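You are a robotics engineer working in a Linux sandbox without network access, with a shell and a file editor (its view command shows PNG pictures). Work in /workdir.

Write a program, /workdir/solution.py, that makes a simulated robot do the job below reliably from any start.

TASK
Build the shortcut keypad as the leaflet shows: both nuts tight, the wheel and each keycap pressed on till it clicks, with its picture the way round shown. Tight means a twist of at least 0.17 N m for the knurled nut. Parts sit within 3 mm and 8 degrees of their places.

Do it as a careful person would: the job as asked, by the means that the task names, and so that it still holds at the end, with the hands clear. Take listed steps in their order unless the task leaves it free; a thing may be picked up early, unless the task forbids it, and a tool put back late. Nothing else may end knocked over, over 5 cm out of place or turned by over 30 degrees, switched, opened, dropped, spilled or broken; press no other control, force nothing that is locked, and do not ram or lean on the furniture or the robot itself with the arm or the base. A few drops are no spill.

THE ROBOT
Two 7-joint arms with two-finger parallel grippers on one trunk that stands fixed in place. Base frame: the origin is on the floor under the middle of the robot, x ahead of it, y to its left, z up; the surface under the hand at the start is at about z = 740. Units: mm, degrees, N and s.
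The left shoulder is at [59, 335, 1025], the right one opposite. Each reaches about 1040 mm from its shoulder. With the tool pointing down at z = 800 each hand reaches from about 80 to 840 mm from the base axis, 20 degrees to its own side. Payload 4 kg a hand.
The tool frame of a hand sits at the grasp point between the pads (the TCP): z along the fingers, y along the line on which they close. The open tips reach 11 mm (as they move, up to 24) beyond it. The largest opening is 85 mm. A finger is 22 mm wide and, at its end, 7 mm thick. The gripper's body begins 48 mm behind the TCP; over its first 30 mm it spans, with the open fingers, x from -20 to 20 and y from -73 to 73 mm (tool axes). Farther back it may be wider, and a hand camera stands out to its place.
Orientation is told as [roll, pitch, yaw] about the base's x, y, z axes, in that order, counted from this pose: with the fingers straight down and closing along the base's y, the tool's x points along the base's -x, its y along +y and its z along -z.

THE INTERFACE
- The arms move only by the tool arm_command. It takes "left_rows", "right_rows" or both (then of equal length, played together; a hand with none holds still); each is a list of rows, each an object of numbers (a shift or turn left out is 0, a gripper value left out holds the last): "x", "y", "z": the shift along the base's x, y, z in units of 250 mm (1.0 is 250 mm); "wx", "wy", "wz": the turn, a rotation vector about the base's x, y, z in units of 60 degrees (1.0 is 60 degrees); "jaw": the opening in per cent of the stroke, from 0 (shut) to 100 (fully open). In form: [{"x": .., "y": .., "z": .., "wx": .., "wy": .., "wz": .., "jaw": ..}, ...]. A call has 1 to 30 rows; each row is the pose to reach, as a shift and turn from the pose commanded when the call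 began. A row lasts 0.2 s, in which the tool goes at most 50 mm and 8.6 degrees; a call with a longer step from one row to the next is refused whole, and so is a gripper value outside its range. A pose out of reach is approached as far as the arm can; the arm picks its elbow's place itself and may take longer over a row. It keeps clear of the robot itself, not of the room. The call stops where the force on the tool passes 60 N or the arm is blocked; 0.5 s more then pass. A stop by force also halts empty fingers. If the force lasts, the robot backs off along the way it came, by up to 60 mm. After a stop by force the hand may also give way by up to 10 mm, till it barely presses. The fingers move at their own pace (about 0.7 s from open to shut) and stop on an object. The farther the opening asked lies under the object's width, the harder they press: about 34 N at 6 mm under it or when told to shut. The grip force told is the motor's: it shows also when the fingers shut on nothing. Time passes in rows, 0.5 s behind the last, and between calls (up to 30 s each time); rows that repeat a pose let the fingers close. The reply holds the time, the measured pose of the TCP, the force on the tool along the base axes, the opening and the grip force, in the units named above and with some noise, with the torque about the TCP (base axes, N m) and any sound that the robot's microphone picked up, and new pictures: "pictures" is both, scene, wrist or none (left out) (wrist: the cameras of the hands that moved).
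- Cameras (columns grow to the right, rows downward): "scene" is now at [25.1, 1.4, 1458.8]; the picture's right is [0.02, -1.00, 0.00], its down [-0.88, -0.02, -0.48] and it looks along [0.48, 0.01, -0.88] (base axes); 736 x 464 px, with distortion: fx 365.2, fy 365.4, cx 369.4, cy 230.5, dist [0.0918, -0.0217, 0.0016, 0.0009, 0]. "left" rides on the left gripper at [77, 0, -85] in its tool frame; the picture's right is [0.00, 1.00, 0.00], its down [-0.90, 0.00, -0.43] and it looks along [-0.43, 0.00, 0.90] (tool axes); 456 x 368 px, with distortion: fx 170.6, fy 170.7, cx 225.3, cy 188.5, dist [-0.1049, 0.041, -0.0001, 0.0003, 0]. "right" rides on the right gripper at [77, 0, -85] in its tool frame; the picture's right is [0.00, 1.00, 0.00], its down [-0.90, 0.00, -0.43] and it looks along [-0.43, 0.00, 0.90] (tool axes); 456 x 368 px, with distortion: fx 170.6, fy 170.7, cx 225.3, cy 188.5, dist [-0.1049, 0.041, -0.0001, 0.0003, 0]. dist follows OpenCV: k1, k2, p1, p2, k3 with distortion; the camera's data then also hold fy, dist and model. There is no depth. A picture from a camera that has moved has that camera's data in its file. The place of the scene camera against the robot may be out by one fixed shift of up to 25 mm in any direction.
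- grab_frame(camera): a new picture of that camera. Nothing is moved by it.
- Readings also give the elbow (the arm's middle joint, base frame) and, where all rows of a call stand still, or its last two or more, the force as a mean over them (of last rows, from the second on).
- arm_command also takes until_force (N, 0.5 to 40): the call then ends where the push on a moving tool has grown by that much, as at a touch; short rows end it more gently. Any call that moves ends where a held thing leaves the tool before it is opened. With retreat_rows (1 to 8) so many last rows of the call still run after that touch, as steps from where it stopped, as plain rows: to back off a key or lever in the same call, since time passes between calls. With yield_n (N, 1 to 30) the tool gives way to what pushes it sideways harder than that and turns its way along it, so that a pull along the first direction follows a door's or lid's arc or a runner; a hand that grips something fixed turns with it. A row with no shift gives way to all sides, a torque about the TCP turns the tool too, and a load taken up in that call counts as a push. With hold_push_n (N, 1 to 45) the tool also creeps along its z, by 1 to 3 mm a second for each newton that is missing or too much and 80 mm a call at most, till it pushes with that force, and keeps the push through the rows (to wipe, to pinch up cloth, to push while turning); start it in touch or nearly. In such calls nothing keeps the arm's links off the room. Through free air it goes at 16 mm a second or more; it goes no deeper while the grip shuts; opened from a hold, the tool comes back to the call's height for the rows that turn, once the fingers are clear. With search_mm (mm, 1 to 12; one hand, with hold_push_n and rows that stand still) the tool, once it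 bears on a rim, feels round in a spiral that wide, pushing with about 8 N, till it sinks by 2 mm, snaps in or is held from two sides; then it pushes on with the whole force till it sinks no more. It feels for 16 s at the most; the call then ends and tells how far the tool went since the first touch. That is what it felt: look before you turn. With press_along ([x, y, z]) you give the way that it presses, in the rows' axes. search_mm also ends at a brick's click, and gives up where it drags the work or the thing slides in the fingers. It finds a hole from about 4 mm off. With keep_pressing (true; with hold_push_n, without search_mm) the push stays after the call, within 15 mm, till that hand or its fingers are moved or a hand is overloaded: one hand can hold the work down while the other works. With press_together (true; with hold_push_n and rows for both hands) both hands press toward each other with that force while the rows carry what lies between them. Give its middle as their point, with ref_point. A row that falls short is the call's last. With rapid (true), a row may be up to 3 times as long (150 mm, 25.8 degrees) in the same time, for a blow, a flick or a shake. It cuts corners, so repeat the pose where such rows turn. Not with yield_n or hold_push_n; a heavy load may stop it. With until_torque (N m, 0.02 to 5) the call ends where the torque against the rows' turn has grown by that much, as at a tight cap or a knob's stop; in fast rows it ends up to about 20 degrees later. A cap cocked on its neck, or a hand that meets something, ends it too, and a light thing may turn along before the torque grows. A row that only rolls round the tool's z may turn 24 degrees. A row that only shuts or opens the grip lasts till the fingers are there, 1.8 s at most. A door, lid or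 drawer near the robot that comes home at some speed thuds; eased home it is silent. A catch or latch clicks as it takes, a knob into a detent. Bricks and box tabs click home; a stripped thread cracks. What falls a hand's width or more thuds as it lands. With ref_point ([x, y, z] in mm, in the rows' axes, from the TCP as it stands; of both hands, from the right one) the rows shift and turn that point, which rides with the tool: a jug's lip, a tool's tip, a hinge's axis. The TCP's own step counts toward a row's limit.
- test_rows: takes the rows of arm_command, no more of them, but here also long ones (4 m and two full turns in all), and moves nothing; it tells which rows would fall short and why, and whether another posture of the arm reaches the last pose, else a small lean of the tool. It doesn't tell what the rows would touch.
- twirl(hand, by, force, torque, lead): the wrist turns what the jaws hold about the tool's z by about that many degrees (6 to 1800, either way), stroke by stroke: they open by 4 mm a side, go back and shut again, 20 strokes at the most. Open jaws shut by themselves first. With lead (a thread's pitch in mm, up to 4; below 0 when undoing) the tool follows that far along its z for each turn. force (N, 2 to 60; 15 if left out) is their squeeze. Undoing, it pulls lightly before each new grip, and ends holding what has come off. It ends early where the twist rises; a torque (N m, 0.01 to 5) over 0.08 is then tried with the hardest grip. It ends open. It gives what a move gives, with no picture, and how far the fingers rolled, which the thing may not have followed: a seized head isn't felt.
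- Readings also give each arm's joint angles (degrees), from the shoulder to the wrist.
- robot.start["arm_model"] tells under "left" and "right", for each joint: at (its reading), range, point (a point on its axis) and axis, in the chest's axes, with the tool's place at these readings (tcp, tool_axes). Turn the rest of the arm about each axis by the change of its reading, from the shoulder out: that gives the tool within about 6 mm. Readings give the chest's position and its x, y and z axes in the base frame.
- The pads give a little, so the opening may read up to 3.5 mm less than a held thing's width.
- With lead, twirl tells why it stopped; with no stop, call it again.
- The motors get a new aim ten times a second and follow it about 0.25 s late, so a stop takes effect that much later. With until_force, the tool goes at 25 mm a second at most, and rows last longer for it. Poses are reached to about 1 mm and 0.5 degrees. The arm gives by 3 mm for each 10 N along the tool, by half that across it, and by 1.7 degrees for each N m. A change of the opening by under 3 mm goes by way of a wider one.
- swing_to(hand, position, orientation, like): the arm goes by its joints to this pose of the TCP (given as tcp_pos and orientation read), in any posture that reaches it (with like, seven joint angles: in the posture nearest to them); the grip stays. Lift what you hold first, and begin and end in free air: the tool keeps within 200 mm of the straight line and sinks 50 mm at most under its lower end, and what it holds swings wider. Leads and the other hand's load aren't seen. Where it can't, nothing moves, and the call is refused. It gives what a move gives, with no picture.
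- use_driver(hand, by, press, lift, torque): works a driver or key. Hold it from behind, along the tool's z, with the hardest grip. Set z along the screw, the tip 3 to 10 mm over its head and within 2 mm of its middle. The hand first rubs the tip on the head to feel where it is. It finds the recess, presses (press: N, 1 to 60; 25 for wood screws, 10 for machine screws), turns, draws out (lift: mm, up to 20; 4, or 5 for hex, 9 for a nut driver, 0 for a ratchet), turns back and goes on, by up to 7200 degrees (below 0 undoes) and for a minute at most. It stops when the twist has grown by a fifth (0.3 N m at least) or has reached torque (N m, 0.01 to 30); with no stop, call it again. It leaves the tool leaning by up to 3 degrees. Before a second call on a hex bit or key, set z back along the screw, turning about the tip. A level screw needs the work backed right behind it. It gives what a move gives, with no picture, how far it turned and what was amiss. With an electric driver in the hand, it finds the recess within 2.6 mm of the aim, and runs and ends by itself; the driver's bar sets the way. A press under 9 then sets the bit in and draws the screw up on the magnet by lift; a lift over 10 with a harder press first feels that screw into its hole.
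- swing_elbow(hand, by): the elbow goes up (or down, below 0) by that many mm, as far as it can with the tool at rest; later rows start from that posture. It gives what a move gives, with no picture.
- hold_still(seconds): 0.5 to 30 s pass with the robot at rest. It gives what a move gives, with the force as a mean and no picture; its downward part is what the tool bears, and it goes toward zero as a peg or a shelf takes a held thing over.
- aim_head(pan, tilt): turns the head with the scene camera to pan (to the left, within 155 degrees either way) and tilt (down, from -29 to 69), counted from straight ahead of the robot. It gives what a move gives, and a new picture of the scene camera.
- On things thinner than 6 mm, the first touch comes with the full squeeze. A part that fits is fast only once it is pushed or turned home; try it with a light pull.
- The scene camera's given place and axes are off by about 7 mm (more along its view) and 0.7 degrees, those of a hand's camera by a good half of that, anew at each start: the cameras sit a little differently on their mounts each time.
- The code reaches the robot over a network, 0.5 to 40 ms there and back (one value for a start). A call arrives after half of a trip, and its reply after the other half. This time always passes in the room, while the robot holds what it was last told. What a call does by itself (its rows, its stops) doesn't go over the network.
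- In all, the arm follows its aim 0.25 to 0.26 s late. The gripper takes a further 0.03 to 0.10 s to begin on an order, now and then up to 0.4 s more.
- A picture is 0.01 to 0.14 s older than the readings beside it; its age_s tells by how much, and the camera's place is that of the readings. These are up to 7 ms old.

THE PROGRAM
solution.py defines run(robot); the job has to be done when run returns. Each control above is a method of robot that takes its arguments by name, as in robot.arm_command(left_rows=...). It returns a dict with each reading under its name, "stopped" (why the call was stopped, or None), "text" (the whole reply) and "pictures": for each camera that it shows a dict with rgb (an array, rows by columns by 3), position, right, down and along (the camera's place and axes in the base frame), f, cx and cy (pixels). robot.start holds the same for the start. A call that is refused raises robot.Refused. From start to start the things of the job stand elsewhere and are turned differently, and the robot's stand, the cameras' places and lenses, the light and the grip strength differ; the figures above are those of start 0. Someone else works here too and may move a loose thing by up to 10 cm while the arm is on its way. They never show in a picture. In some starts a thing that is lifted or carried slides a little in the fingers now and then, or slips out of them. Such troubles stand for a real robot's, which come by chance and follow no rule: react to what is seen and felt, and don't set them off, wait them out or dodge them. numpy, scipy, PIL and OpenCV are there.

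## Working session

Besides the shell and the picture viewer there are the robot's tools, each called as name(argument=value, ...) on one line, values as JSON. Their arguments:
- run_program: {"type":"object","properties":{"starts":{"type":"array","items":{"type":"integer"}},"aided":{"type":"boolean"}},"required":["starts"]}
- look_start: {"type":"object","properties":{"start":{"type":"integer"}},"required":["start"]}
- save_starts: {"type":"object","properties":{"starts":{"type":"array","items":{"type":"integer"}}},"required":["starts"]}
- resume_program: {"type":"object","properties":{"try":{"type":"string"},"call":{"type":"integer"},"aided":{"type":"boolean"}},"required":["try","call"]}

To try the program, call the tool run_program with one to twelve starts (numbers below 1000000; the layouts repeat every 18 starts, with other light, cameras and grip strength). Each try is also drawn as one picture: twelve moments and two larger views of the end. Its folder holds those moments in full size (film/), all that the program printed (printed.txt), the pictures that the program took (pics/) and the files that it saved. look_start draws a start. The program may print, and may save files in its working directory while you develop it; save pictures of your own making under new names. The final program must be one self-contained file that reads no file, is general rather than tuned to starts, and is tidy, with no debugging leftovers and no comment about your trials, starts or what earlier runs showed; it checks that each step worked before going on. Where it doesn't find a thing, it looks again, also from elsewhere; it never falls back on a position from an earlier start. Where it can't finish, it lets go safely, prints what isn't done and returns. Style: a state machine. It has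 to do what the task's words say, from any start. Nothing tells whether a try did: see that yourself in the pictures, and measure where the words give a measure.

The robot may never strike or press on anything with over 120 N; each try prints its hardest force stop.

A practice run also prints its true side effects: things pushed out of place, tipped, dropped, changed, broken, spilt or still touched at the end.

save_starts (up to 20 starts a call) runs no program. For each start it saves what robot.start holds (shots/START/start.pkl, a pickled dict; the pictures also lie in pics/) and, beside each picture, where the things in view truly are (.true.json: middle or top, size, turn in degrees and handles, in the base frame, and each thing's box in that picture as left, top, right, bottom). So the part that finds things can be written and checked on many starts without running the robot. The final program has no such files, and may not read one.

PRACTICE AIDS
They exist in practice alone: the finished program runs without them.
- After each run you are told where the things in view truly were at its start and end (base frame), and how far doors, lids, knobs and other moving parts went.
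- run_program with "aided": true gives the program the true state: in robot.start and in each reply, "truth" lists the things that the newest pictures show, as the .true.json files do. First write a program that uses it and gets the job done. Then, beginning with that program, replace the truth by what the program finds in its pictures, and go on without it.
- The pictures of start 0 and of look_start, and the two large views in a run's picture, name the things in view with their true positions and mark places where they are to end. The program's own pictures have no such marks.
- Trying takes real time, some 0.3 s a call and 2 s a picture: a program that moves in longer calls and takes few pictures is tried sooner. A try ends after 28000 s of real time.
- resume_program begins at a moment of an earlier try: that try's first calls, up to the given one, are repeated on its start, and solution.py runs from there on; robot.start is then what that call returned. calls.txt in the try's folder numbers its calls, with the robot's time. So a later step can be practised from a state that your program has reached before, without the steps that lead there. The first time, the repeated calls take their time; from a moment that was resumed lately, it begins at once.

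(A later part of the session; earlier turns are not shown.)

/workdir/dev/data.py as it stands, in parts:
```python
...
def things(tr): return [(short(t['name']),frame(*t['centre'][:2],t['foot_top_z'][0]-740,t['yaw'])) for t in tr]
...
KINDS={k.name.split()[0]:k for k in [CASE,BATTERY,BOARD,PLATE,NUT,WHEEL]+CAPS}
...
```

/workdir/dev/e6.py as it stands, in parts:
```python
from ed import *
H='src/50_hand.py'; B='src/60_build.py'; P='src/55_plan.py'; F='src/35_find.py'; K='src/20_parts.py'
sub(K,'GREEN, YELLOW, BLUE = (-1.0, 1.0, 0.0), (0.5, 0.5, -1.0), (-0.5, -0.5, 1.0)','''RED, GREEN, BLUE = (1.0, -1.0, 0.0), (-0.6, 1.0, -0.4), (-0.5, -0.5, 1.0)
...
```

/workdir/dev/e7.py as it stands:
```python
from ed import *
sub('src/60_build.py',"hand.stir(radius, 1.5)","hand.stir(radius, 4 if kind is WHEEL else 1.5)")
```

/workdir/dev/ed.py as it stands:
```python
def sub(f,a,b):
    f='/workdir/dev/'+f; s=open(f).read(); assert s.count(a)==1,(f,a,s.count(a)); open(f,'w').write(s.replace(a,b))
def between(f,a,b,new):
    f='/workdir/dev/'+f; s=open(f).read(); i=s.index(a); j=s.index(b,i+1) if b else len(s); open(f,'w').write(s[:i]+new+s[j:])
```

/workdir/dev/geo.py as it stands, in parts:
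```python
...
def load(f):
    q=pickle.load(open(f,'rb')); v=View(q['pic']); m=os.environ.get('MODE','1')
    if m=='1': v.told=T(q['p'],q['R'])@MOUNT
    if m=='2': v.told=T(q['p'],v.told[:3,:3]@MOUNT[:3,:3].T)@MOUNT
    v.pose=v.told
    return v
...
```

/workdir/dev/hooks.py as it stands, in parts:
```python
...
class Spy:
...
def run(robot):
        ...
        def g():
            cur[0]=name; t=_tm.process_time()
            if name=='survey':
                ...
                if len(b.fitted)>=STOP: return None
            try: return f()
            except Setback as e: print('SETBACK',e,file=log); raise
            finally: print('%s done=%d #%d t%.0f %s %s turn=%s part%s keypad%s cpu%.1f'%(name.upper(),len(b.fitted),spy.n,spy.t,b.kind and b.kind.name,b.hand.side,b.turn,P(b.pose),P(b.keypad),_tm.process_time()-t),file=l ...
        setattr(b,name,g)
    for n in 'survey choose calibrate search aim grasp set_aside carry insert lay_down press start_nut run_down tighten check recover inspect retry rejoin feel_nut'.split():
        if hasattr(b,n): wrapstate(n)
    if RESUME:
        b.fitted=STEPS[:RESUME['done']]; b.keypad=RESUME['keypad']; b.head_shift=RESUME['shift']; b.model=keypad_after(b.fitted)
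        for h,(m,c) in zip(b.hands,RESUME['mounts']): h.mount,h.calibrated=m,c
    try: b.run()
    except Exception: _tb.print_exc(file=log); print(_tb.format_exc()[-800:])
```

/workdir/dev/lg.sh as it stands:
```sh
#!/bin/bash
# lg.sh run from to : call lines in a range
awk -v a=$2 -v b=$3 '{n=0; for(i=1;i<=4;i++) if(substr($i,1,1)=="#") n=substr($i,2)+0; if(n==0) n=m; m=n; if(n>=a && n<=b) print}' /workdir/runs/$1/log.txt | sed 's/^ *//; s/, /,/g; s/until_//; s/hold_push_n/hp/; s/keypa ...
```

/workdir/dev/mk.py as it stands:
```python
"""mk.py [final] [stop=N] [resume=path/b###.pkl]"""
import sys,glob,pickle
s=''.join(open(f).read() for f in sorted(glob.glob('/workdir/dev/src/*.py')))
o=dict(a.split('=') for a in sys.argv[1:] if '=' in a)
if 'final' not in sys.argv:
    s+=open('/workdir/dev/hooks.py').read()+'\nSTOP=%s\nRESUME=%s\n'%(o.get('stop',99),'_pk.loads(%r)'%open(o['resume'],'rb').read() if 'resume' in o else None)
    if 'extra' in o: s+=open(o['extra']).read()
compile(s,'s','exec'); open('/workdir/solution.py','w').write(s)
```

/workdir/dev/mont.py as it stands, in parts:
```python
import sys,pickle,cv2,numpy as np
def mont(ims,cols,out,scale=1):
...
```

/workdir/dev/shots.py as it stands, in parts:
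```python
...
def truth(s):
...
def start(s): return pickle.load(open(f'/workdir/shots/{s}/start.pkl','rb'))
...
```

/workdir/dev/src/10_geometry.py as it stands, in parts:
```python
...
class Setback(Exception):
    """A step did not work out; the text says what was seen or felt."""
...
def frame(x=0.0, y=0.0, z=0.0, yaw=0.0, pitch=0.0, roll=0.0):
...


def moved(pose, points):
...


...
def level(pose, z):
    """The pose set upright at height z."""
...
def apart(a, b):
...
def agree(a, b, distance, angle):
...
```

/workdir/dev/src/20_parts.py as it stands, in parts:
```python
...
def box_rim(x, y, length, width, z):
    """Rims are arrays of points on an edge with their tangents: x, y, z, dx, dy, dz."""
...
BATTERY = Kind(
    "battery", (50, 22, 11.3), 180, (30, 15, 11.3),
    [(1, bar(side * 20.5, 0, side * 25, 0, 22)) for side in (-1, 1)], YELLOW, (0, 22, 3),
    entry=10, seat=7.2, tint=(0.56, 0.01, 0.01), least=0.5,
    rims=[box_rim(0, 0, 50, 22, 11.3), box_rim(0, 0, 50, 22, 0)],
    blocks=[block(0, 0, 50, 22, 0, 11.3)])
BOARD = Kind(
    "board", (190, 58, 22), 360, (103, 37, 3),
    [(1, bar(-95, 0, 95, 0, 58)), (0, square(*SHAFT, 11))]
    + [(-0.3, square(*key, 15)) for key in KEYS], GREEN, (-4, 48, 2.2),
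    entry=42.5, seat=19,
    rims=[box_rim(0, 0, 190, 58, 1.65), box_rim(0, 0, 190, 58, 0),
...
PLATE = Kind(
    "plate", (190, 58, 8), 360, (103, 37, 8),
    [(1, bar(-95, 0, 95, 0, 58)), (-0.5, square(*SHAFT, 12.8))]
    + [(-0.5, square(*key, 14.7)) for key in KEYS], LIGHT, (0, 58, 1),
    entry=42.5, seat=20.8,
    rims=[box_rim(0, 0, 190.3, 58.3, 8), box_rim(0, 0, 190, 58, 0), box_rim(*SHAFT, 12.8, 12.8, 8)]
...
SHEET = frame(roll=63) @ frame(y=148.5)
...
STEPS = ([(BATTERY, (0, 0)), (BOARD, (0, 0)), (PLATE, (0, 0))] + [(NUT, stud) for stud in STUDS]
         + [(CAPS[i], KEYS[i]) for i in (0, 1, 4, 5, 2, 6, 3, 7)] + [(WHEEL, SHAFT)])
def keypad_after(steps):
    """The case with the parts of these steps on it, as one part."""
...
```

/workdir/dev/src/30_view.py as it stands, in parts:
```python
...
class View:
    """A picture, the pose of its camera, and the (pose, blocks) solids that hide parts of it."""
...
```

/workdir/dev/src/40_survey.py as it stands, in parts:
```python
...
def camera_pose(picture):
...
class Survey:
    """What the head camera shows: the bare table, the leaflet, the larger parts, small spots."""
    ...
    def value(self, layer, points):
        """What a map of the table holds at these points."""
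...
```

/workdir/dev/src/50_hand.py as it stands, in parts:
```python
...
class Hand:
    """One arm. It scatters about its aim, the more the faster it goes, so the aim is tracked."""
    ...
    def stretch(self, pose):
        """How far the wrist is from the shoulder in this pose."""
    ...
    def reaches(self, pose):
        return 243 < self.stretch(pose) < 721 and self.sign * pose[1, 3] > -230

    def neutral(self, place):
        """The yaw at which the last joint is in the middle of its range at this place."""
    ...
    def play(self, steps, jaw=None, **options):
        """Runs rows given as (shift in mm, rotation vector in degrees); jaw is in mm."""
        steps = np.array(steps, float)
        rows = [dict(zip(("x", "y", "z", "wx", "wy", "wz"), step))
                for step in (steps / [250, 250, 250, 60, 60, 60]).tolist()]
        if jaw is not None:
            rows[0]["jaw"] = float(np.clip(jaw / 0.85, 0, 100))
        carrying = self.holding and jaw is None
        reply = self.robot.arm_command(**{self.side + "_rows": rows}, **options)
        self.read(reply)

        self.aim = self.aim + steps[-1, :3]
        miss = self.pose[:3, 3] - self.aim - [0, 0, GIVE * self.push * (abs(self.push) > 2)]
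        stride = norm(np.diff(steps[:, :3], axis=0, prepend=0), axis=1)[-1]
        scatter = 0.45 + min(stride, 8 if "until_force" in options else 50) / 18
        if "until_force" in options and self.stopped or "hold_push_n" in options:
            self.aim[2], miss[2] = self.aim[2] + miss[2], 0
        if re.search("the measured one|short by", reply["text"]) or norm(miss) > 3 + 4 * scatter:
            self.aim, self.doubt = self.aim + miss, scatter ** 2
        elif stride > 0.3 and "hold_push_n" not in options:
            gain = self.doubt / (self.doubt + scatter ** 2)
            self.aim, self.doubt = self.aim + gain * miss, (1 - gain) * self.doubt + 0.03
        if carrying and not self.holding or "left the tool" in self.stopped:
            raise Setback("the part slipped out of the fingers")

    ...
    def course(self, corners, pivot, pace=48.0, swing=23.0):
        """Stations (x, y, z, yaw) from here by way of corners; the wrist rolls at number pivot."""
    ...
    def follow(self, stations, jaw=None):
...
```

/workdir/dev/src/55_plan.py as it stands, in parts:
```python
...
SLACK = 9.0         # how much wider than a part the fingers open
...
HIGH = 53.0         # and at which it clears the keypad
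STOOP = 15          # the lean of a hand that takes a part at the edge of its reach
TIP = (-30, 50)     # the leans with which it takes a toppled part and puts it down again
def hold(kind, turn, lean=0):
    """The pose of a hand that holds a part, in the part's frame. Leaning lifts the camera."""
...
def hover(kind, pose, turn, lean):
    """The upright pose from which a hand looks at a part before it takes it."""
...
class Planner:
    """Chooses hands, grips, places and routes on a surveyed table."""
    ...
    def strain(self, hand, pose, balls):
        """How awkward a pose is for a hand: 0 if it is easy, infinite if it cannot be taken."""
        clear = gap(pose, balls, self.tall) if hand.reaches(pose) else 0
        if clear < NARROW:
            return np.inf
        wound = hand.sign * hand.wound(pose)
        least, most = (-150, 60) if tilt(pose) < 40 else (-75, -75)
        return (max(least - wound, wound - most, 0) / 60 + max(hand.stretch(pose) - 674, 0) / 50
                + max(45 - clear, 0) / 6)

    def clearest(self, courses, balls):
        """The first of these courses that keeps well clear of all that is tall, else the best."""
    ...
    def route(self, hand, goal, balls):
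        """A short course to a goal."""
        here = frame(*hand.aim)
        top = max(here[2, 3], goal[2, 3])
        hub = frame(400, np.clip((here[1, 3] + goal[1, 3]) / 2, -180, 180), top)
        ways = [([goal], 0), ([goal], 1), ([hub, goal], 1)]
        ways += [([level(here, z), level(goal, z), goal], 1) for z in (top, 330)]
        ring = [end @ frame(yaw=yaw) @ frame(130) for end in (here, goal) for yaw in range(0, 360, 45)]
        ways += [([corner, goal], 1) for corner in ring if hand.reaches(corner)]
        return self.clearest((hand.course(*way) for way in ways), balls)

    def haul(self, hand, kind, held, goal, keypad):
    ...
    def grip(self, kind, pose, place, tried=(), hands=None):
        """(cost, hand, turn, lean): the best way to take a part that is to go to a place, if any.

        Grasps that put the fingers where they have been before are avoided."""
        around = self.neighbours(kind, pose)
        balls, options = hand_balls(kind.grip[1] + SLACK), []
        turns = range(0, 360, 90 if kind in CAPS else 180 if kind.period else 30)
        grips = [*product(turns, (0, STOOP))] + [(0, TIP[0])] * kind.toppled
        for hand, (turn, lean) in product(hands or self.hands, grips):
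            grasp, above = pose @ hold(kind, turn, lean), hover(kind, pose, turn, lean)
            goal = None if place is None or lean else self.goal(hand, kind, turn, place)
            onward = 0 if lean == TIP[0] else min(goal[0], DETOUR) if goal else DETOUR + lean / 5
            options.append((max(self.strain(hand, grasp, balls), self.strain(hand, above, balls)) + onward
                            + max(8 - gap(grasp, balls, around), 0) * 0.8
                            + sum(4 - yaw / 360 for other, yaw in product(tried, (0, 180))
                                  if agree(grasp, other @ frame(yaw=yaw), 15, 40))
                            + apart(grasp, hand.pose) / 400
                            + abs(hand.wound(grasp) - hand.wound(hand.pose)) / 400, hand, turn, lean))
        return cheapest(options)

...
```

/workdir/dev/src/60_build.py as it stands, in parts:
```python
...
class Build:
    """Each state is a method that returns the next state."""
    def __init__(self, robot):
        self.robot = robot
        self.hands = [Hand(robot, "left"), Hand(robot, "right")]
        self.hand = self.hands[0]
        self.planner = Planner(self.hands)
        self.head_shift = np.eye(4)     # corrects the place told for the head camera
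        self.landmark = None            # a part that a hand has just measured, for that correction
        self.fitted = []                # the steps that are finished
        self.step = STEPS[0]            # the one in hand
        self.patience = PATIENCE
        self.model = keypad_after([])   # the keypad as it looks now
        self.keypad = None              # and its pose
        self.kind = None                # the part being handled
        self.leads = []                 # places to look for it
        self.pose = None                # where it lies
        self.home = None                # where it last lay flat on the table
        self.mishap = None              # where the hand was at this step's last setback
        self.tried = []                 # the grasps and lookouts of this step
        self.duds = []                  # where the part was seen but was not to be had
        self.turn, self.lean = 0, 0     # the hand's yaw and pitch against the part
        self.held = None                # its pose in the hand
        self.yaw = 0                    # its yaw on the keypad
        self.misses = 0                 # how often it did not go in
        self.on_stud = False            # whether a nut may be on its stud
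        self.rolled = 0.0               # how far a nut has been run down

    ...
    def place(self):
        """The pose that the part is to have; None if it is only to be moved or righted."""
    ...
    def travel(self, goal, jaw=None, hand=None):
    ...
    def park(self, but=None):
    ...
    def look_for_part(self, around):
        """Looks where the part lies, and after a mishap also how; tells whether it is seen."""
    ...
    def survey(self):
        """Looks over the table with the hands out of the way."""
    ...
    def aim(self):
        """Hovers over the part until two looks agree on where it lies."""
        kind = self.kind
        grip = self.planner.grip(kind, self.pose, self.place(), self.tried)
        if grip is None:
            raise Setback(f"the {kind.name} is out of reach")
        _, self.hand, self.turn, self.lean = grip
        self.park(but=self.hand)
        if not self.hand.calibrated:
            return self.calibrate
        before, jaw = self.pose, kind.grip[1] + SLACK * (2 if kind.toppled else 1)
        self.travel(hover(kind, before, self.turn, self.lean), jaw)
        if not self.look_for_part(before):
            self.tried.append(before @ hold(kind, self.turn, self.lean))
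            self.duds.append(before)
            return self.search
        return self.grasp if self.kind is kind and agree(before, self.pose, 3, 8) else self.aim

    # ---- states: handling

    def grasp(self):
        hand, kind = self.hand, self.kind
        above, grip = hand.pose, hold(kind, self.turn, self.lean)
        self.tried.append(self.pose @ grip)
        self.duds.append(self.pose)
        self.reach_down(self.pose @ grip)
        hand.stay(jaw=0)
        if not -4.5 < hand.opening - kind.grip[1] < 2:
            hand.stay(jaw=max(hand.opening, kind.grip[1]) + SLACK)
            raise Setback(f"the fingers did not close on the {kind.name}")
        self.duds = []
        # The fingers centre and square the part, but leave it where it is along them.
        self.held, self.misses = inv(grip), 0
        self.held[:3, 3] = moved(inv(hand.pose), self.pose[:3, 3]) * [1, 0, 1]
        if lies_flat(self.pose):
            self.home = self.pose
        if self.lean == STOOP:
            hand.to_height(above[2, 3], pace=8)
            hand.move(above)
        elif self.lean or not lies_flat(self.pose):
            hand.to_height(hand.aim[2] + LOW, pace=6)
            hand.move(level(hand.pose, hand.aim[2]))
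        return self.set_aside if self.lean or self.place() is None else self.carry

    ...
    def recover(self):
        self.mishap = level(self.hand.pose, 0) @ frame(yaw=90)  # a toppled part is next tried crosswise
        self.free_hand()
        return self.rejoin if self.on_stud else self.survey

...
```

View /workdir/runs/038_start105/film.png

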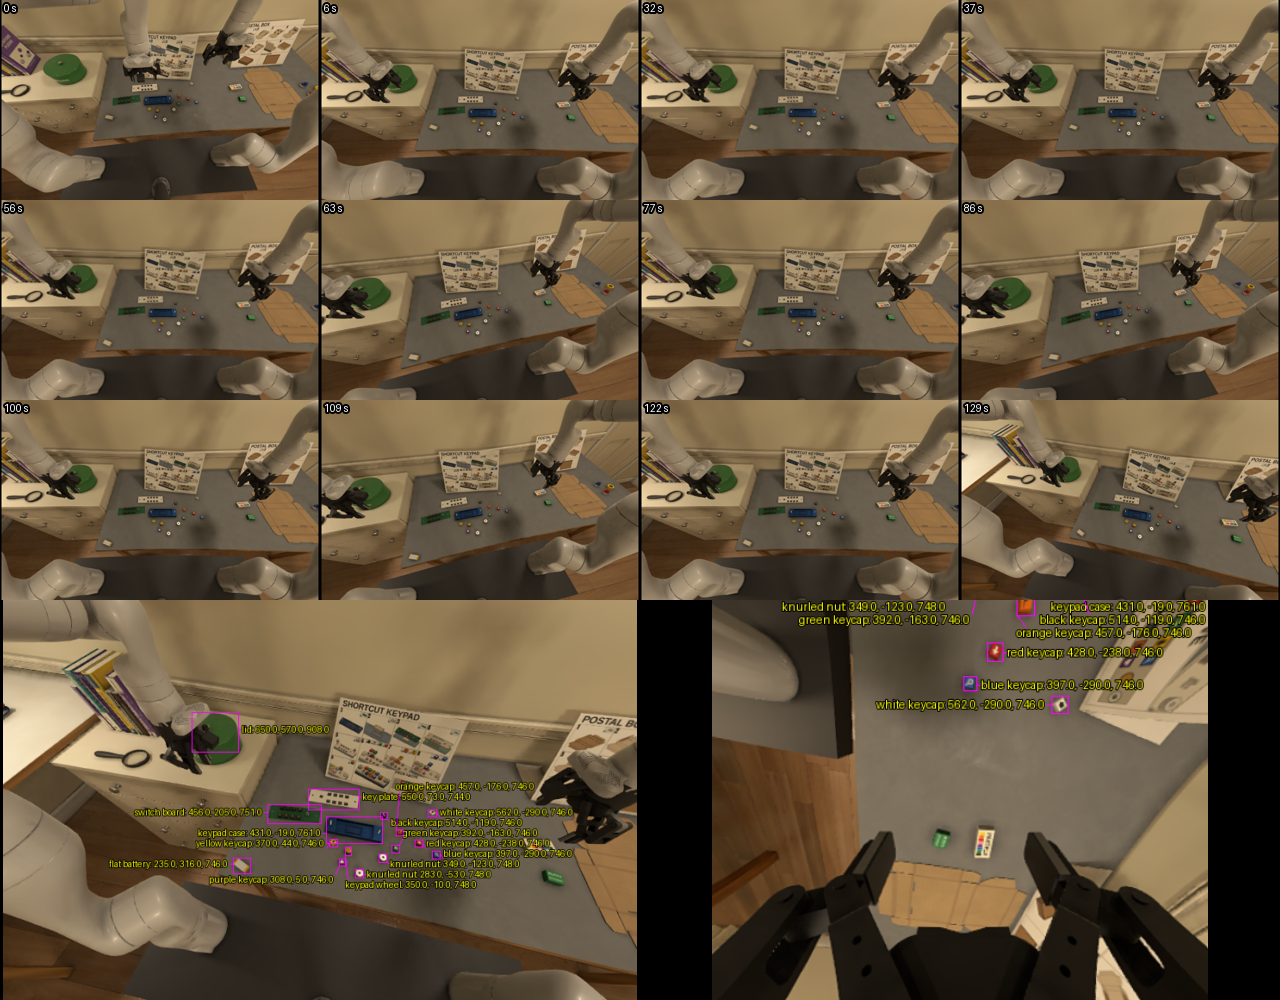

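```bash
cd /workdir/dev; cat shots.py; cat > treach.py <<'E'
from data import *
from shots import truth,start
from multiprocessing import Pool
import types
cv2.setNumThreads(1)
def planner(L):
    r=[d for d in sorted(glob.glob('/workdir/runs/0[23]*_start*')) if int(d.split('start')[1])%18==L and glob.glob(d+'/s00*.pkl') and pickle.load(open(sorted(glob.glob(d+'/s0*.pkl'))[0],'rb'))['done']==0][-1]
    q=pickle.load(open(sorted(glob.glob(r+'/s0*.pkl'))[2],'rb'))
    sc=Survey(View(q['pic'],q['shift']@camera_pose(q['pic'])),{keypad_after([]):None,BATTERY:None,BOARD:None,PLATE:None})
    rb=types.SimpleNamespace(start=start(L))
    return Planner([Hand(rb,'left'),Hand(rb,'right')],sc)
def one(L):
    P=planner(L); rng=np.random.default_rng(L); T=things(truth(L)); bad=[]; n=0; lean={}
    key=[p for k,p in T if k=='case'][0]; lf=P.scene.leaflet[0][0]@inv(SHEET)
    tb=P.scene.points[P.scene.table]
    for k,p in T:
        if k not in KINDS or k=='case': continue
        K=KINDS[k]; pl=[s[1] for s in STEPS if s[0] is K][0]
        for i in range(int(sys.argv[1])):
            a=rng.uniform(0,6.28); d=rng.uniform(50,100); q=frame(d*np.cos(a),d*np.sin(a))@level(p,0)@frame(yaw=rng.uniform(-8,8))
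            rim=moved(q,box_rim(0,0,*K.size[:2],0)[:,:3]); l=moved(inv(lf),rim)
            if P.scene.value(P.scene.inland,rim).min()<8 or ((abs(l[:,0])<220)&(l[:,1]>-10)).any(): continue
            n+=1; g=P.grip(K,q,key@frame(*pl,K.seat))
            if g is None: bad.append('%s(%.0f,%.0f)'%(k,*q[:2,3]))
            elif g[3]: lean[k if K.long else 'small',g[3]]=lean.get((k if K.long else 'small',g[3]),0)+1
    return L,n,bad,lean,(tb[:,0].min(),tb[:,1].max())
if __name__=='__main__':
    R=Pool(2).map(one,range(18))
    for r in R: print(r[0],r[1],r[4][0],r[4][1],r[3],*r[2])
    print(sum(len(r[2]) for r in R),sum(r[1] for r in R))
E
time python3 treach.py 16
```

```text
import pickle,json,glob
def truth(s):
    T={}
    for k in range(s%18,60,18):
      for f in glob.glob(f'/workdir/shots/{k}/pics/*.true.json'):
        for t in json.load(open(f))['things']: T[(t['name'],tuple(t['centre']))]=t
    return list(T.values())
def start(s): return pickle.load(open(f'/workdir/shots/{s}/start.pkl','rb'))
def short(n): return {'keypad case':'case','flat battery':'battery','switch board':'board','key plate':'plate','knurled nut':'nut','keypad wheel':'wheel','keypad leaflet':'leaflet'}.get(n,n.split()[0])
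0 199 304.0 374.0 {('small', 15): 2} plate(701,136)
1 197 258.0 374.0 {('small', 15): 1} purple(735,-140) purple(707,-148)
2 191 200.0 474.0 {('small', 15): 5, ('board', 15): 1} board(273,336)
3 233 204.0 424.0 {('small', 15): 4}
4 206 210.0 370.0 {('small', 15): 3}
5 184 308.0 372.0 {('small', 15): 3}
6 203 254.0 528.0 {}
7 206 306.0 472.0 {('small', 15): 4}
8 205 254.0 478.0 {('small', 15): 1}
9 204 202.0 474.0 {('small', 15): 8} nut(657,286)
10 195 264.0 370.0 {}
11 191 308.0 474.0 {('small', 15): 4}
12 211 262.0 372.0 {} battery(397,339)
13 204 202.0 426.0 {('small', 15): 5} wheel(737,-177)
14 199 264.0 418.0 {}
15 205 204.0 376.0 {('small', 15): 1} battery(240,271) battery(236,283) white(654,-316)
16 207 204.0 474.0 {('small', 15): 5}
17 204 310.0 424.0 {('small', 15): 1}
10 3644
real	1m20.915s
user	2m34.635s
sys	0m0.708s
```

```bash
cd /workdir/dev; cat > x5.py <<'E'

def _exp(b):
    b.survey(); h=b.hands[1]
    for x,y in ((400,230),(400,280),(300,250),(300,320),(240,250),(235,316),(220,350),(270,345),(200,280)):
        for w in (0,90):
            g=frame(x,y,110,h.neutral((x,y))+w)
            try:
                h.follow(h.course([g],0),30); ok='ok'
                r=b.robot.test_rows(right_rows=[{'z':-0.16},{'z':-0.33}])
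                ok+=' | '+r['text'][:150].replace('\n',' ')
            except Setback as e: ok=str(e)+' '+b.robot.last['text'][:250].replace('\n',' ')
            print(x,y,w,round(h.stretch(g)),h.pose[:3,3],ok)
        if (x,y)==(235,316): b.robot.aim_head(pan=30,tilt=55)
Build.run=_exp
E
python3 mk.py extra=x5.py
```

```text
(no output)
```

run_program(starts=[105], aided=true)

```text
start 105: the program ran to its end; ended at 57 s after 39 calls; force stops 0; side effects: none; picture: runs/039_start105/film.png
truly, at the start (base frame, mm): keypad case middle [431.0, -19.0, 761.0], turned -90.0 degrees; flat battery middle [331.0, 304.0, 746.0], turned 70.0 degrees; switch board middle [456.0, 205.0, 751.0], turned -85.0 degrees; key plate middle [550.0, 73.0, 744.0], turned 91.0 degrees; knurled nut middle [283.0, -53.0, 748.0], turned -176.0 degrees; knurled nut middle [349.0, -123.0, 748.0], turned 61.0 degrees; red keycap middle [428.0, -238.0, 746.0], turned 78.0 degrees; green keycap middle [392.0, -163.0, 746.0], turned 79.0 degrees; yellow keycap middle [370.0, 44.0, 746.0], turned 53.0 degrees; blue keycap middle [397.0, -290.0, 746.0], turned -92.0 degrees; white keycap middle [562.0, -290.0, 746.0], turned 47.0 degrees; black keycap middle [514.0, -119.0, 746.0], turned 169.0 degrees; orange keycap middle [457.0, -176.0, 746.0], turned 12.0 degrees; purple keycap middle [308.0, 5.0, 746.0], turned 106.0 degrees; keypad wheel middle [350.0, -10.0, 748.0], turned -76.0 degrees; keypad leaflet middle [724.0, -94.0, 873.0], turned -98.0 degrees
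truly, at the end (base frame, mm): keypad case middle [431.0, -19.0, 761.0], turned -90.0 degrees; flat battery middle [331.0, 304.0, 746.0], turned 70.0 degrees; switch board middle [456.0, 205.0, 751.0], turned -85.0 degrees; key plate middle [550.0, 73.0, 744.0], turned 91.0 degrees; knurled nut middle [283.0, -53.0, 748.0], turned -176.0 degrees; knurled nut middle [349.0, -123.0, 748.0], turned 61.0 degrees; red keycap middle [428.0, -238.0, 746.0], turned 78.0 degrees; green keycap middle [392.0, -163.0, 746.0], turned 79.0 degrees; yellow keycap middle [370.0, 44.0, 746.0], turned 53.0 degrees; blue keycap middle [397.0, -290.0, 746.0], turned -92.0 degrees; white keycap middle [562.0, -290.0, 746.0], turned 47.0 degrees; black keycap middle [514.0, -119.0, 746.0], turned 169.0 degrees; orange keycap middle [457.0, -176.0, 746.0], turned 12.0 degrees; purple keycap middle [308.0, 5.0, 746.0], turned 106.0 degrees; keypad wheel middle [350.0, -10.0, 748.0], turned -76.0 degrees; lid middle [650.0, 570.0, 908.0], turned -95.0 degrees
400 230 0 673 [401.1 230.6 111.9] ok | every row is in reach
400 230 90 673 [400.3 230.  110.3] ok | every row is in reach
400 280 0 716 [399.6 275.1 109.8] ok | every row is in reach
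400 280 90 716 [400.2 278.8 109.8] ok | every row is in reach
300 250 0 647 [299.  249.5 109.4] ok | every row is in reach
300 250 90 647 [299.2 250.7 110. ] ok | every row is in reach
300 320 0 711 [299.9 320.4 109.1] ok | every row is in reach
300 320 90 711 [299.7 320.9 109.6] ok | every row is in reach
240 250 0 627 [240.2 250.4 110.4] ok | every row is in reach
240 250 90 627 [239.7 250.3 110.1] ok | every row is in reach
235 316 0 688 [233.9 317.3 110. ] ok | every row is in reach
235 316 90 688 [235.2 316.7 109.9] ok | every row is in reach
220 350 0 716 [220.6 350.4 109.8] ok | every row is in reach
220 350 90 716 [219.4 350.3 109.8] ok | every row is in reach
270 345 0 725 [269.7 345.6 109.4] ok | every row is in reach
270 345 90 725 [269.6 345.9 110.4] ok | every row is in reach
200 280 0 645 [199.7 281.2 110.7] ok | every row is in reach
200 280 90 645 [198.9 281.  111.4] the right hand fell short of its goal time_s: 56.8 left_tcp_pos: [398.6, 420.0, 1019.5] left_orientation: [-0.1, 0.1, 80.0] left_force: [-0.4, 0.1, -0.3] left_ft_torque: [0.0, 0.01, 0.02] left_grip_width: 85.0 left_grasp_force: 0.1 left_joint angles: [-11.0, 7.6, 4.9, 103.4, -0.8, 68.9,
```

```bash
cd /workdir/dev; cat > /tmp/e.py <<'E'
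from ed import *
sub('src/50_hand.py','''        return 243 < self.stretch(pose) < 721 and self.sign * pose[1, 3] > -230
''','''        return 243 < self.stretch(pose) < 721
''')
f='src/55_plan.py'
sub(f,'STOOP = 15          # the lean of a hand that takes a part at the edge of its reach','STOOPS = (15, 30)   # the leans of a hand that takes a part at the edge of its reach')
sub(f,'''                + max(45 - clear, 0) / 6)
''','''                + max(-hand.sign * pose[1, 3] - 220, 0) / 8 + max(45 - clear, 0) / 6)
''')
sub(f,'''        ways += [([corner, goal], 1) for corner in ring if hand.reaches(corner)]
        return self.clearest((hand.course(*way) for way in ways), balls)
''','''        ways += [([corner, goal], 1) for corner in ring]
        return self.clearest((hand.course(way, pivot) for way, pivot in ways
                              if all(map(hand.reaches, way[:-1]))), balls)
''')
sub(f,'''        grips = [*product(turns, (0, STOOP))] + [(0, TIP[0])] * kind.toppled
''','''        leans = (0, STOOPS[0]) if kind.long else (0, *STOOPS)
        grips = [*product(turns, leans)] + [(0, TIP[0])] * kind.toppled
''')
sub('src/60_build.py','if self.lean == STOOP:','if self.lean in STOOPS:')
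E
PYTHONPATH=. python3 /tmp/e.py; time python3 treach.py 16
```

```text
multiprocessing.pool.RemoteTraceback: 
"""
Traceback (most recent call last):
  File "/workdir/dev/treach.py", line 13, in one
    P=planner(L); rng=np.random.default_rng(L); T=things(truth(L)); bad=[]; n=0; lean={}
  File "/workdir/dev/treach.py", line 8, in planner
    q=pickle.load(open(sorted(glob.glob(r+'/s0*.pkl'))[2],'rb'))
                       ~~~~~~~~~~~~~~~~~~~~~~~~~~~~~~~^^^
IndexError: list index out of range
"""

The above exception was the direct cause of the following exception:

Traceback (most recent call last):
  File "/workdir/dev/treach.py", line 28, in <module>
    R=Pool(2).map(one,range(18))
IndexError: list index out of range

real	1m44.193s
user	2m49.092s
sys	0m0.703s
```

```bash
cd /workdir/dev; sed -i "s/and glob.glob(d+'\/s00\*.pkl')/and len(glob.glob(d+'\/s0*.pkl'))>2/" treach.py; time python3 treach.py 16
```

```text
0 199 304.0 374.0 {('small', 15): 2} plate(701,136)
1 197 258.0 374.0 {('small', 15): 1, ('small', 30): 1} purple(735,-140)
2 191 200.0 474.0 {('board', 15): 1}
3 233 204.0 424.0 {('small', 15): 4}
4 206 210.0 370.0 {('small', 15): 2}
5 184 308.0 372.0 {('small', 15): 3}
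6 203 254.0 528.0 {}
7 206 306.0 472.0 {('small', 15): 4}
8 205 254.0 478.0 {('small', 15): 1}
9 204 202.0 474.0 {('small', 30): 1, ('small', 15): 5}
10 195 264.0 370.0 {}
11 191 308.0 474.0 {('small', 15): 4}
12 211 262.0 372.0 {('small', 30): 1}
13 204 202.0 426.0 {('small', 30): 1}
14 199 264.0 418.0 {}
15 205 204.0 376.0 {} white(654,-316)
16 207 204.0 474.0 {('small', 15): 1}
17 204 310.0 424.0 {('small', 15): 1}
3 3644
real	1m42.854s
user	3m19.748s
sys	0m0.842s
```

```bash
cd /workdir/dev; python3 ttop2.py all 2>&1 | cut -c1-420; grep -E "^[A-Z]" ../runs/037_start39/log.txt | awk '{n=substr($3,2)+0; if(n>=505 || $1=="SETBACK") print}' | sed 's/keypad(.*//' | head -50
```

```text
black 90 35:!180!4/2 77:11/1 33:!180!4/1 78:11/2 38:!180!3/9 10:2/-3 7:2/-1 39:!180!1/-4 3:3/3 3:3/2 47:- 43:!180!11/-22 17:- 40:!180!4/6 8:!180!4/8 49:- 42:!180!11/-36 17:- 41:!180!4/7 8:!180!4/7 46:12/-30 41:!180!133/-8 43:!180!5/6 40:!180!5/5 40:!180!4/4 39:!180!5/2 43:!180!5/5
black 180 35:1/1 76:!90!15/-5 30:2/-6 41:2/5 49:2/3 44:4/-13 44:5/-1 40:1/2 49:3/3 42:2/-2 51:2/3 40:0/2 33:4/8 8:2/3 34:1/-0 4:1/-4
blue 90 49:1/-0 7:0/1 38:1/-0 7:0/-0 37:1/-2 5:1/-0
blue 180 37:1/-2 7:1/0
green 90 43:2/-2 56:1/1 44:2/-3 65:2/2 44:2/-4 64:2/1 43:2/-2 63:1/1 42:2/-3 56:2/-0 34:1/-0 76:!180!1/2 38:1/-0 78:!180!1/-1 36:1/-1 7:0/-0
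green 180 35:0/0 76:2/-0 12:1/0 7:0/0
nut 90 37:3/-2 76:1/-1 38:3/-3 79:3/-9 24:2/2 4:2/4 40:2/0 8:2/0
nut 180 35:1/-25 76:0/15 36:1/4 75:0/14
orange 90 38:1/2 6:0/0
purple 90 39:2/0 7:0/0
purple 180 60:1/-1 6:1/1
red 90 40:1/0 7:0/-2
red 117 28:!180!0/4 7:!180!0/0
red 180 37:- 6:1/1
wheel 90 38:3/-2 76:!180!10/-8 35:!0!124/-20 78:!0!73/-0 7:2/-2 7:2/-2
wheel 180 36:2/15 74:3/13
white 90 41:1/1 79:1/0 33:0/-0 75:1/-2 38:0/1 8:0/0 37:1/1 6:1/0
white 117 33:!180!1/2 6:!180!0/-2
white 180 35:0/-0 78:1/-1 41:0/-0 6:0/0 35:1/-0 7:1/-0
yellow 90 23:0/4 6:0/-2
SETBACK the fingers did not close on the board
SETBACK the part slipped out of the fingers
SETBACK the part slipped out of the fingers
SEARCH done=8 #507 t909 black keycap right turn=180 part(345.4 -88.2 0.0 y90.3) 
AIM done=8 #510 t919 black keycap right turn=180 part(346.0 -88.2 0.0 y90.3) 
GRASP done=8 #514 t930 black keycap right turn=180 part(346.0 -88.2 0.0 y90.3) 
SETBACK the part slipped out of the fingers
CARRY done=8 #516 t933 black keycap right turn=180 part(346.0 -88.2 0.0 y90.3) 
SETBACK the part slipped out of the fingers
RECOVER done=8 #517 t934 black keycap right turn=180 part(346.0 -88.2 0.0 y90.3) 
RECOVER done=8 #518 t935 black keycap right turn=180 part(346.0 -88.2 0.0 y90.3) 
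SURVEY done=8 #521 t940 black keycap right turn=180 part(346.0 -88.2 0.0 y90.3) 
CHOOSE done=8 #521 t940 black keycap right turn=180 partNone 
SEARCH done=8 #524 t946 black keycap right turn=180 partNone 
SEARCH done=8 #527 t955 black keycap right turn=180 part(323.7 -13.0 0.0 y-21.5) 
AIM done=8 #530 t963 black keycap right turn=0 partNone 
SEARCH done=8 #533 t972 black keycap right turn=0 partNone 
SEARCH done=8 #536 t976 black keycap right turn=0 part(490.9 -81.6 0.0 y65.5) 
AIM done=8 #540 t985 black keycap left turn=0 partNone 
SEARCH done=8 #544 t995 black keycap right turn=0 part(488.6 -533.9 0.0 y3.0) 
AIM done=8 #547 t1000 black keycap right turn=0 partNone 
SEARCH done=8 #550 t1005 black keycap right turn=0 part(492.8 -575.8 0.0 y7.0) 
SETBACK the black keycap is out of reach
AIM done=8 #550 t1005 black keycap right turn=0 part(492.8 -575.8 0.0 y7.0) 
RECOVER done=8 #551 t1008 black keycap right turn=0 part(492.8 -575.8 0.0 y7.0) 
SURVEY done=8 #553 t1013 black keycap right turn=0 part(492.8 -575.8 0.0 y7.0) 
CHOOSE done=8 #553 t1013 black keycap right turn=0 partNone 
SEARCH done=8 #556 t1016 black keycap right turn=0 part(493.1 -576.8 0.0 y-173.1) 
SETBACK the black keycap is out of reach
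AIM done=8 #556 t1016 black keycap right turn=0 part(493.1 -576.8 0.0 y-173.1) 
RECOVER done=8 #557 t1018 black keycap right turn=0 part(493.1 -576.8 0.0 y-173.1) 
SURVEY done=8 #559 t1021 black keycap right turn=0 part(493.1 -576.8 0.0 y-173.1) 
CHOOSE done=8 #559 t1021 black keycap right turn=0 partNone 
SEARCH done=8 #562 t1025 black keycap right turn=0 partNone 
SEARCH done=8 #566 t1033 black keycap left turn=0 part(330.7 -13.2 0.0 y7.0) 
AIM done=8 #569 t1040 black keycap left turn=0 part(332.1 -12.4 0.0 y9.5) 
SETBACK the fingers did not close on the black keycap
GRASP done=8 #574 t1052 black keycap left turn=0 part(332.1 -12.4 0.0 y9.5) 
RECOVER done=8 #575 t1053 black keycap left turn=0 part(332.1 -12.4 0.0 y9.5) 
SURVEY done=8 #579 t1059 black keycap left turn=0 part(332.1 -12.4 0.0 y9.5) 
CHOOSE done=8 #579 t1059 black keycap left turn=0 partNone 
SEARCH done=8 #582 t1065 black keycap right turn=0 partNone 
SEARCH done=8 #585 t1072 black keycap right turn=0 part(322.7 -8.1 0.0 y-26.0) 
AIM done=8 #588 t1079 black keycap right turn=0 partNone 
SEARCH done=8 #591 t1086 black keycap right turn=0 partNone 
SEARCH done=8 #594 t1090 black keycap right turn=0 part(490.8 -81.7 0.0 y65.5) 
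AIM done=8 #598 t1100 black keycap left turn=0 partNone 
SEARCH done=8 #602 t1110 black keycap right turn=0 part(492.8 -576.2 0.0 y7.0) 
SETBACK the black keycap is out of reach
AIM done=8 #602 t1110 black keycap right turn=0 part(492.8 -576.2 0.0 y7.0) 
```

```bash
cd /workdir/dev; cat > /tmp/e.py <<'E'
from ed import *
sub('src/50_hand.py','''            raise Setback("the part slipped out of the fingers")''','''            self.holding = False
            raise Setback("the part slipped out of the fingers")''')
f='src/60_build.py'
sub(f,"# where the hand was at this step's last setback","# where the hand was when it last lost or missed the part")
between(f,'''        kind = self.kind
        grip = self.planner.grip(kind, self.pose, self.place(), self.tried)''','''    # ---- states: handling''','''        kind, before = self.kind, self.pose
        grip = self.planner.grip(kind, before, self.place(), self.tried)
        if grip is None:
            self.duds += [before] * 2
            raise Setback(f"the {kind.name} is out of reach")
        _, self.hand, self.turn, self.lean = grip
        self.park(but=self.hand)
        if not self.hand.calibrated:
            return self.calibrate
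        jaw = kind.grip[1] + SLACK * (2 if kind.toppled else 1)
        self.travel(hover(kind, before, self.turn, self.lean), jaw)
        if self.look_for_part(before):
            return self.grasp if self.kind is kind and agree(before, self.pose, 3, 8) else self.aim
        if kind.toppled and apart(before, self.mishap) < 70:
            self.kind, self.pose = kind, before     # a faint outline may show from one side only
            return self.grasp
        self.tried.append(before @ hold(kind, self.turn, self.lean))
        self.duds.append(before)
        return self.search

''')
sub(f,'''        self.duds.append(self.pose)
        self.reach_down''','''        self.duds.append(self.pose)
        self.mishap = None
        self.reach_down''')
sub(f,'''        self.mishap = level(self.hand.pose, 0) @ frame(yaw=90)  # a toppled part is next tried crosswise
''','''        if self.mishap is None:     # turned, so that a toppled part is next tried crosswise
            self.mishap = level(self.hand.pose, 0) @ frame(yaw=90)
''')
E
PYTHONPATH=. python3 /tmp/e.py; cat ed.py; grep -n "states: handling" -B6 -A3 src/60_build.py; ls ../runs/037_start39/b5*; python3 mk.py resume=../runs/037_start39/b518.pkl stop=9
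```

```text
def sub(f,a,b):
    f='/workdir/dev/'+f; s=open(f).read(); assert s.count(a)==1,(f,a,s.count(a)); open(f,'w').write(s.replace(a,b))
def between(f,a,b,new):
    f='/workdir/dev/'+f; s=open(f).read(); i=s.index(a); j=s.index(b,i+1) if b else len(s); open(f,'w').write(s[:i]+new+s[j:])
241-            self.kind, self.pose = kind, before     # a faint outline may show from one side only
242-            return self.grasp
243-        self.tried.append(before @ hold(kind, self.turn, self.lean))
244-        self.duds.append(before)
245-        return self.search
246-
247:    # ---- states: handling
248-
249-    def grasp(self):
250-        hand, kind = self.hand, self.kind
../runs/037_start39/b501.pkl
../runs/037_start39/b518.pkl
../runs/037_start39/b551.pkl
../runs/037_start39/b557.pkl
../runs/037_start39/b575.pkl
```

resume_program(try="037_start39", call=518, aided=true)

```text
start 39: the program ran to its end; ended at 1628 s after 363 calls; force stops 0; side effects: none; picture: runs/040_start39/film.png
truly, at the start (base frame, mm): keypad case middle [265.0, -28.0, 761.0], turned 96.0 degrees; flat battery middle [436.0, 108.0, 746.0], turned -67.0 degrees; switch board middle [355.0, 277.0, 751.0], turned 137.0 degrees; key plate middle [556.0, 277.0, 744.0], turned -84.0 degrees; knurled nut middle [494.0, 132.0, 748.0], turned 60.0 degrees; knurled nut middle [443.0, -57.0, 748.0], turned 17.0 degrees; red keycap middle [353.0, -17.0, 746.0], turned -15.0 degrees; green keycap middle [278.0, -254.0, 746.0], turned -172.0 degrees; yellow keycap middle [362.0, -156.0, 746.0], turned -75.0 degrees; blue keycap middle [398.0, 12.0, 746.0], turned -127.0 degrees; white keycap middle [544.0, -93.0, 746.0], turned -91.0 degrees; black keycap middle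 [414.0, -305.0, 746.0], turned -24.0 degrees; orange keycap middle [485.0, -97.0, 746.0], turned -119.0 degrees; purple keycap middle [577.0, 91.0, 746.0], turned 63.0 degrees; keypad wheel middle [507.0, -34.0, 748.0], turned -13.0 degrees; keypad leaflet middle [749.0, 3.0, 873.0], turned -81.0 degrees
truly, at the end (base frame, mm): keypad case middle [264.0, -30.0, 761.0], turned 96.0 degrees; switch board middle [264.0, -31.0, 770.0], turned 96.0 degrees; key plate middle [264.0, -31.0, 765.0], turned 96.0 degrees; knurled nut middle [256.0, 52.0, 777.0], turned 102.0 degrees; knurled nut middle [273.0, -113.0, 777.0], turned 64.0 degrees; red keycap middle [252.0, -82.0, 779.0], turned 96.0 degrees; green keycap middle [250.0, -59.0, 779.0], turned 96.0 degrees; yellow keycap middle [362.0, -156.0, 746.0], turned -75.0 degrees; blue keycap middle [398.0, 12.0, 746.0], turned -127.0 degrees; white keycap middle [286.0, -79.0, 779.0], turned 96.0 degrees; black keycap middle [284.0, -56.0, 779.0], turned 96.0 degrees; orange keycap middle [485.0, -97.0, 746.0], turned -119.0 degrees; purple keycap middle [577.0, 91.0, 746.0], turned 63.0 degrees; keypad wheel middle [507.0, -34.0, 748.0], turned -13.0 degrees; putty eraser middle [398.0, -560.0, 749.0], turned -98.0 degrees; pastels middle [498.0, -550.0, 750.0], turned -84.0 degrees
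setback: the black keycap is not found
setback: the black keycap is out of reach
setback: the black keycap is out of reach
setback: the part slipped out of the fingers
setback: the part slipped out of the fingers
not done: yellow keycap, orange keycap, blue keycap, purple keycap, wheel
```

```bash
cd /workdir/dev; grep -E "^[A-Z]" ../runs/040_start39/log.txt | grep -vE "^(SURVEY|CHOOSE)" | sed 's/keypad(.*//; s/done=8 //; s/black keycap //; s/turn=//; s/ t[0-9]* / /' | awk '{printf "%s| ", $0} END{print ""}' | sed 's/right/r/g; s/left/l/g; s/part//g; s/SEARCH #[0-9]* [lr] [0-9]* None | /./g' | fold -w 200; grep -o "| black.*" ../runs/040_start39/log.txt | awk '{print $(NF-1)}' | uniq -c | tr '\n' ' '; ./lg.sh 037_start39 514 519
```

```text
..............................................SETBACK the is not found| .RECOVER #151 l 0 None | .SEARCH #160 r 0 (323.7 -12.8 0.0 y-25.5) | AIM #163 r 0 None | .SEARCH #169 r 0 (491.0 -82.1 0.0 y64.5
) | AIM #173 l 0 None | SEARCH #177 r 0 (492.9 -576.1 0.0 y7.0) | SETBACK the is out of reach| AIM #177 r 0 (492.9 -576.1 0.0 y7.0) | RECOVER #178 r 0 (492.9 -576.1 0.0 y7.0) | .SEARCH #187 r 0 (324.2
 -12.7 0.0 y-24.5) | AIM #190 r 0 None | ..SEARCH #199 r 0 (492.9 -575.6 0.0 y7.0) | SETBACK the is out of reach| AIM #199 r 0 (492.9 -575.6 0.0 y7.0) | RECOVER #200 r 0 (492.9 -575.6 0.0 y7.0) | .SEA
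RCH #209 r 0 (324.3 -13.2 0.0 y-24.5) | AIM #212 r 0 None | ...SEARCH #225 l 0 (333.8 -12.7 0.0 y7.0) | AIM #228 l 0 (331.8 -12.6 0.0 y-9.0) | AIM #231 l 0 (332.8 -12.9 0.0 y12.5) | AIM #234 l 0 (331.
9 -12.3 0.0 y75.5) | AIM #237 l 0 (332.2 -12.6 0.0 y77.0) | GRASP #243 l 0 (332.2 -12.6 0.0 y77.0) | SET_ASIDE #249 l 0 (332.2 -12.6 0.0 y77.0) | SEARCH #256 r 0 (436.3 -30.5 0.0 y65.5) | AIM #260 l 0
 (438.0 -30.3 0.0 y64.0) | GRASP #266 l 0 (438.0 -30.3 0.0 y64.0) | SET_ASIDE #272 l 0 (438.0 -30.3 0.0 y64.0) | SEARCH #279 l 0 (470.7 31.2 0.0 y68.5) | AIM #282 l 0 (471.1 32.2 0.0 y70.0) | GRASP #2
88 l 0 (471.1 32.2 0.0 y70.0) | SET_ASIDE #294 l 0 (471.1 32.2 0.0 y70.0) | SEARCH #301 r 0 (439.4 -35.2 0.0 y57.0) | AIM #304 r 180 (439.6 -35.3 0.0 y57.0) | GRASP #309 r 180 (439.6 -35.3 0.0 y57.0) 
| SETBACK the  slipped out of the fingers| CARRY #311 r 180 (439.6 -35.3 0.0 y57.0) | SETBACK the  slipped out of the fingers| RECOVER #312 r 180 (439.6 -35.3 0.0 y57.0) | RECOVER #313 r 180 (439.6 -3
5.3 0.0 y57.0) | SEARCH #319 r 180 (339.7 -76.7 0.0 y92.9) | AIM #322 r 270 (339.9 -76.9 0.0 y92.9) | GRASP #326 r 270 (339.9 -76.9 0.0 y92.9) | CARRY #326 r 270 (339.9 -76.9 0.0 y92.9) | SET_ASIDE #3
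31 r 270 (339.9 -76.9 0.0 y92.9) | SEARCH #337 r 270 (437.2 -36.6 0.0 y0.0) | AIM #340 r 180 (438.0 -36.8 0.0 y0.0) | GRASP #344 r 180 (438.0 -36.8 0.0 y0.0) | CARRY #350 r 180 (438.0 -36.8 0.0 y0.0) 
| INSERT #353 r 180 (438.0 -36.8 0.0 y0.0) | PRESS #356 r 180 (438.0 -36.8 0.0 y0.0) | CHECK done=9 #360 r 180 (438.0 -36.8 0.0 y0.0) | 
      2 tilt90       3 tilt120       1 tilt164       2 tilt165       2 tilt180       3 tilt150       3 tilt100       2 tilt90       2 tilt61       1 tilt60       3 tilt13       8 tilt0       1 tilt1      11 tilt0 #514 t930 r n1 jaw=0 -> 346.0 -87.9 25.7 y-90.0 w18.1 F[-0.4,-0.7,-0.1] M[0.03,-0.01,0.01] | black [ 0. -1.1 -19.7] y89 tilt0 g20
GRASP done=8 #514 t930 black keycap right turn=180 part(346.0 -88.2 0.0 y90.3) 
#515 t932 r n4 -> 346.5 -88.2 54.0 y-90.0 w18.1 F[-0.8,0.0,-0.1] M[-0.03,0.0,0.02] | black [ 0.5 -0.8 -19. ] y89 tilt0 g19
#516 t933 r n4 -> 324.5 -44.6 53.8 y-84.4 w0.0 F[-0.7,0.1,0.3] M[0.01,-0.02,0.01] | black [ 9.5 28.6 -44.8] y-89 tilt90 g15
SETBACK the part slipped out of the fingers
CARRY done=8 #516 t933 black keycap right turn=180 part(346.0 -88.2 0.0 y90.3) 
#517 t934 r n1 -> 324.5 -44.9 54.0 y-84.4 w0.0 F[0.2,0.0,-0.1] M[-0.03,0.03,0.0] w 1 (right hand): the held thing left the too | black [ 9.5 28.9 -45. ] y-89 tilt90 g15
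SETBACK the part slipped out of the fingers
RECOVER done=8 #517 t934 black keycap right turn=180 part(346.0 -88.2 0.0 y90.3) 
#518 t935 r n1 -> 324.5 -44.9 54.0 y-84.4 w0.0 F[0.0,0.8,0.4] M[-0.02,0.01,0.01] | black [ 9.5 28.9 -45. ] y-89 tilt90 g15
RECOVER done=8 #518 t935 black keycap right turn=180 part(346.0 -88.2 0.0 y90.3) 
#519 t936 r n2 -> 324.2 -44.1 91.5 y-84.4 w0.0 F[-0.6,0.1,-0.3] M[0.0,0.01,0.02] | white [-38.2 -34.9 -52.5] y96 tilt0 g15
```

```bash
cd /workdir/dev; cat > /tmp/e.py <<'E'
from ed import *
sub('src/50_hand.py','''        if carrying and not self.holding or "left the tool" in self.stopped:''','''        if carrying and (not self.holding or "left the tool" in self.stopped):''')
sub('hooks.py','''    try: b.run()''','''        for h in b.hands:
            if h.pose[2,3]<85: b.hand=h; b.mishap=level(h.pose,0)@frame(yaw=90)
    try: b.run()''')
E
PYTHONPATH=. python3 /tmp/e.py; python3 mk.py resume=../runs/037_start39/b518.pkl stop=9
cat > st.sh <<'E'
#!/bin/bash
# st.sh run done : states of one step, compact
grep -E "^[A-Z]" /workdir/runs/$1/log.txt | awk -v d="done=$2" '$1=="SETBACK"{s=$0; next} $2==d{if(s) print s; print} {s=""}' | grep -vE "^(SURVEY|CHOOSE|RECOVER)" | sed -E 's/keypad\(.*//; s/done=[0-9]+ //; s/[a-z]+ keycap //; s/turn=//; s/ t[0-9]+ / /' | awk '{printf "%s| ", $0} END{print ""}' | sed -E 's/right/r/g; s/left/l/g; s/part([(N])/\1/g; s/SEARCH #[0-9]+ ([a-z]+ )?[lr] [0-9]+ None \| /./g'
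E
chmod +x st.sh
```

```text
(no output)
```

resume_program(try="037_start39", call=518, aided=true)

```text
start 39: the program ran to its end; ended at 1170 s after 122 calls; force stops 0; side effects: none; picture: runs/041_start39/film.png
truly, at the start (base frame, mm): keypad case middle [265.0, -28.0, 761.0], turned 96.0 degrees; flat battery middle [436.0, 108.0, 746.0], turned -67.0 degrees; switch board middle [355.0, 277.0, 751.0], turned 137.0 degrees; key plate middle [556.0, 277.0, 744.0], turned -84.0 degrees; knurled nut middle [494.0, 132.0, 748.0], turned 60.0 degrees; knurled nut middle [443.0, -57.0, 748.0], turned 17.0 degrees; red keycap middle [353.0, -17.0, 746.0], turned -15.0 degrees; green keycap middle [278.0, -254.0, 746.0], turned -172.0 degrees; yellow keycap middle [362.0, -156.0, 746.0], turned -75.0 degrees; blue keycap middle [398.0, 12.0, 746.0], turned -127.0 degrees; white keycap middle [544.0, -93.0, 746.0], turned -91.0 degrees; black keycap middle [414.0, -305.0, 746.0], turned -24.0 degrees; orange keycap middle [485.0, -97.0, 746.0], turned -119.0 degrees; purple keycap middle [577.0, 91.0, 746.0], turned 63.0 degrees; keypad wheel middle [507.0, -34.0, 748.0], turned -13.0 degrees; keypad leaflet middle [749.0, 3.0, 873.0], turned -81.0 degrees
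truly, at the end (base frame, mm): keypad case middle [264.0, -30.0, 761.0], turned 96.0 degrees; switch board middle [264.0, -31.0, 770.0], turned 96.0 degrees; key plate middle [264.0, -31.0, 765.0], turned 96.0 degrees; knurled nut middle [256.0, 52.0, 777.0], turned 102.0 degrees; knurled nut middle [272.0, -113.0, 777.0], turned 64.0 degrees; red keycap middle [252.0, -82.0, 779.0], turned 96.0 degrees; green keycap middle [250.0, -60.0, 779.0], turned 96.0 degrees; yellow keycap middle [362.0, -156.0, 746.0], turned -75.0 degrees; blue keycap middle [398.0, 12.0, 746.0], turned -127.0 degrees; white keycap middle [286.0, -79.0, 779.0], turned 95.0 degrees; black keycap middle [283.0, -56.0, 779.0], turned 95.0 degrees; orange keycap middle [485.0, -97.0, 746.0], turned -119.0 degrees; purple keycap middle [577.0, 91.0, 746.0], turned 63.0 degrees; keypad wheel middle [507.0, -34.0, 748.0], turned -13.0 degrees; putty eraser middle [398.0, -560.0, 749.0], turned -98.0 degrees; pastels middle [498.0, -550.0, 750.0], turned -84.0 degrees
setback: the fingers did not close on the black keycap
not done: yellow keycap, orange keycap, blue keycap, purple keycap, wheel
```

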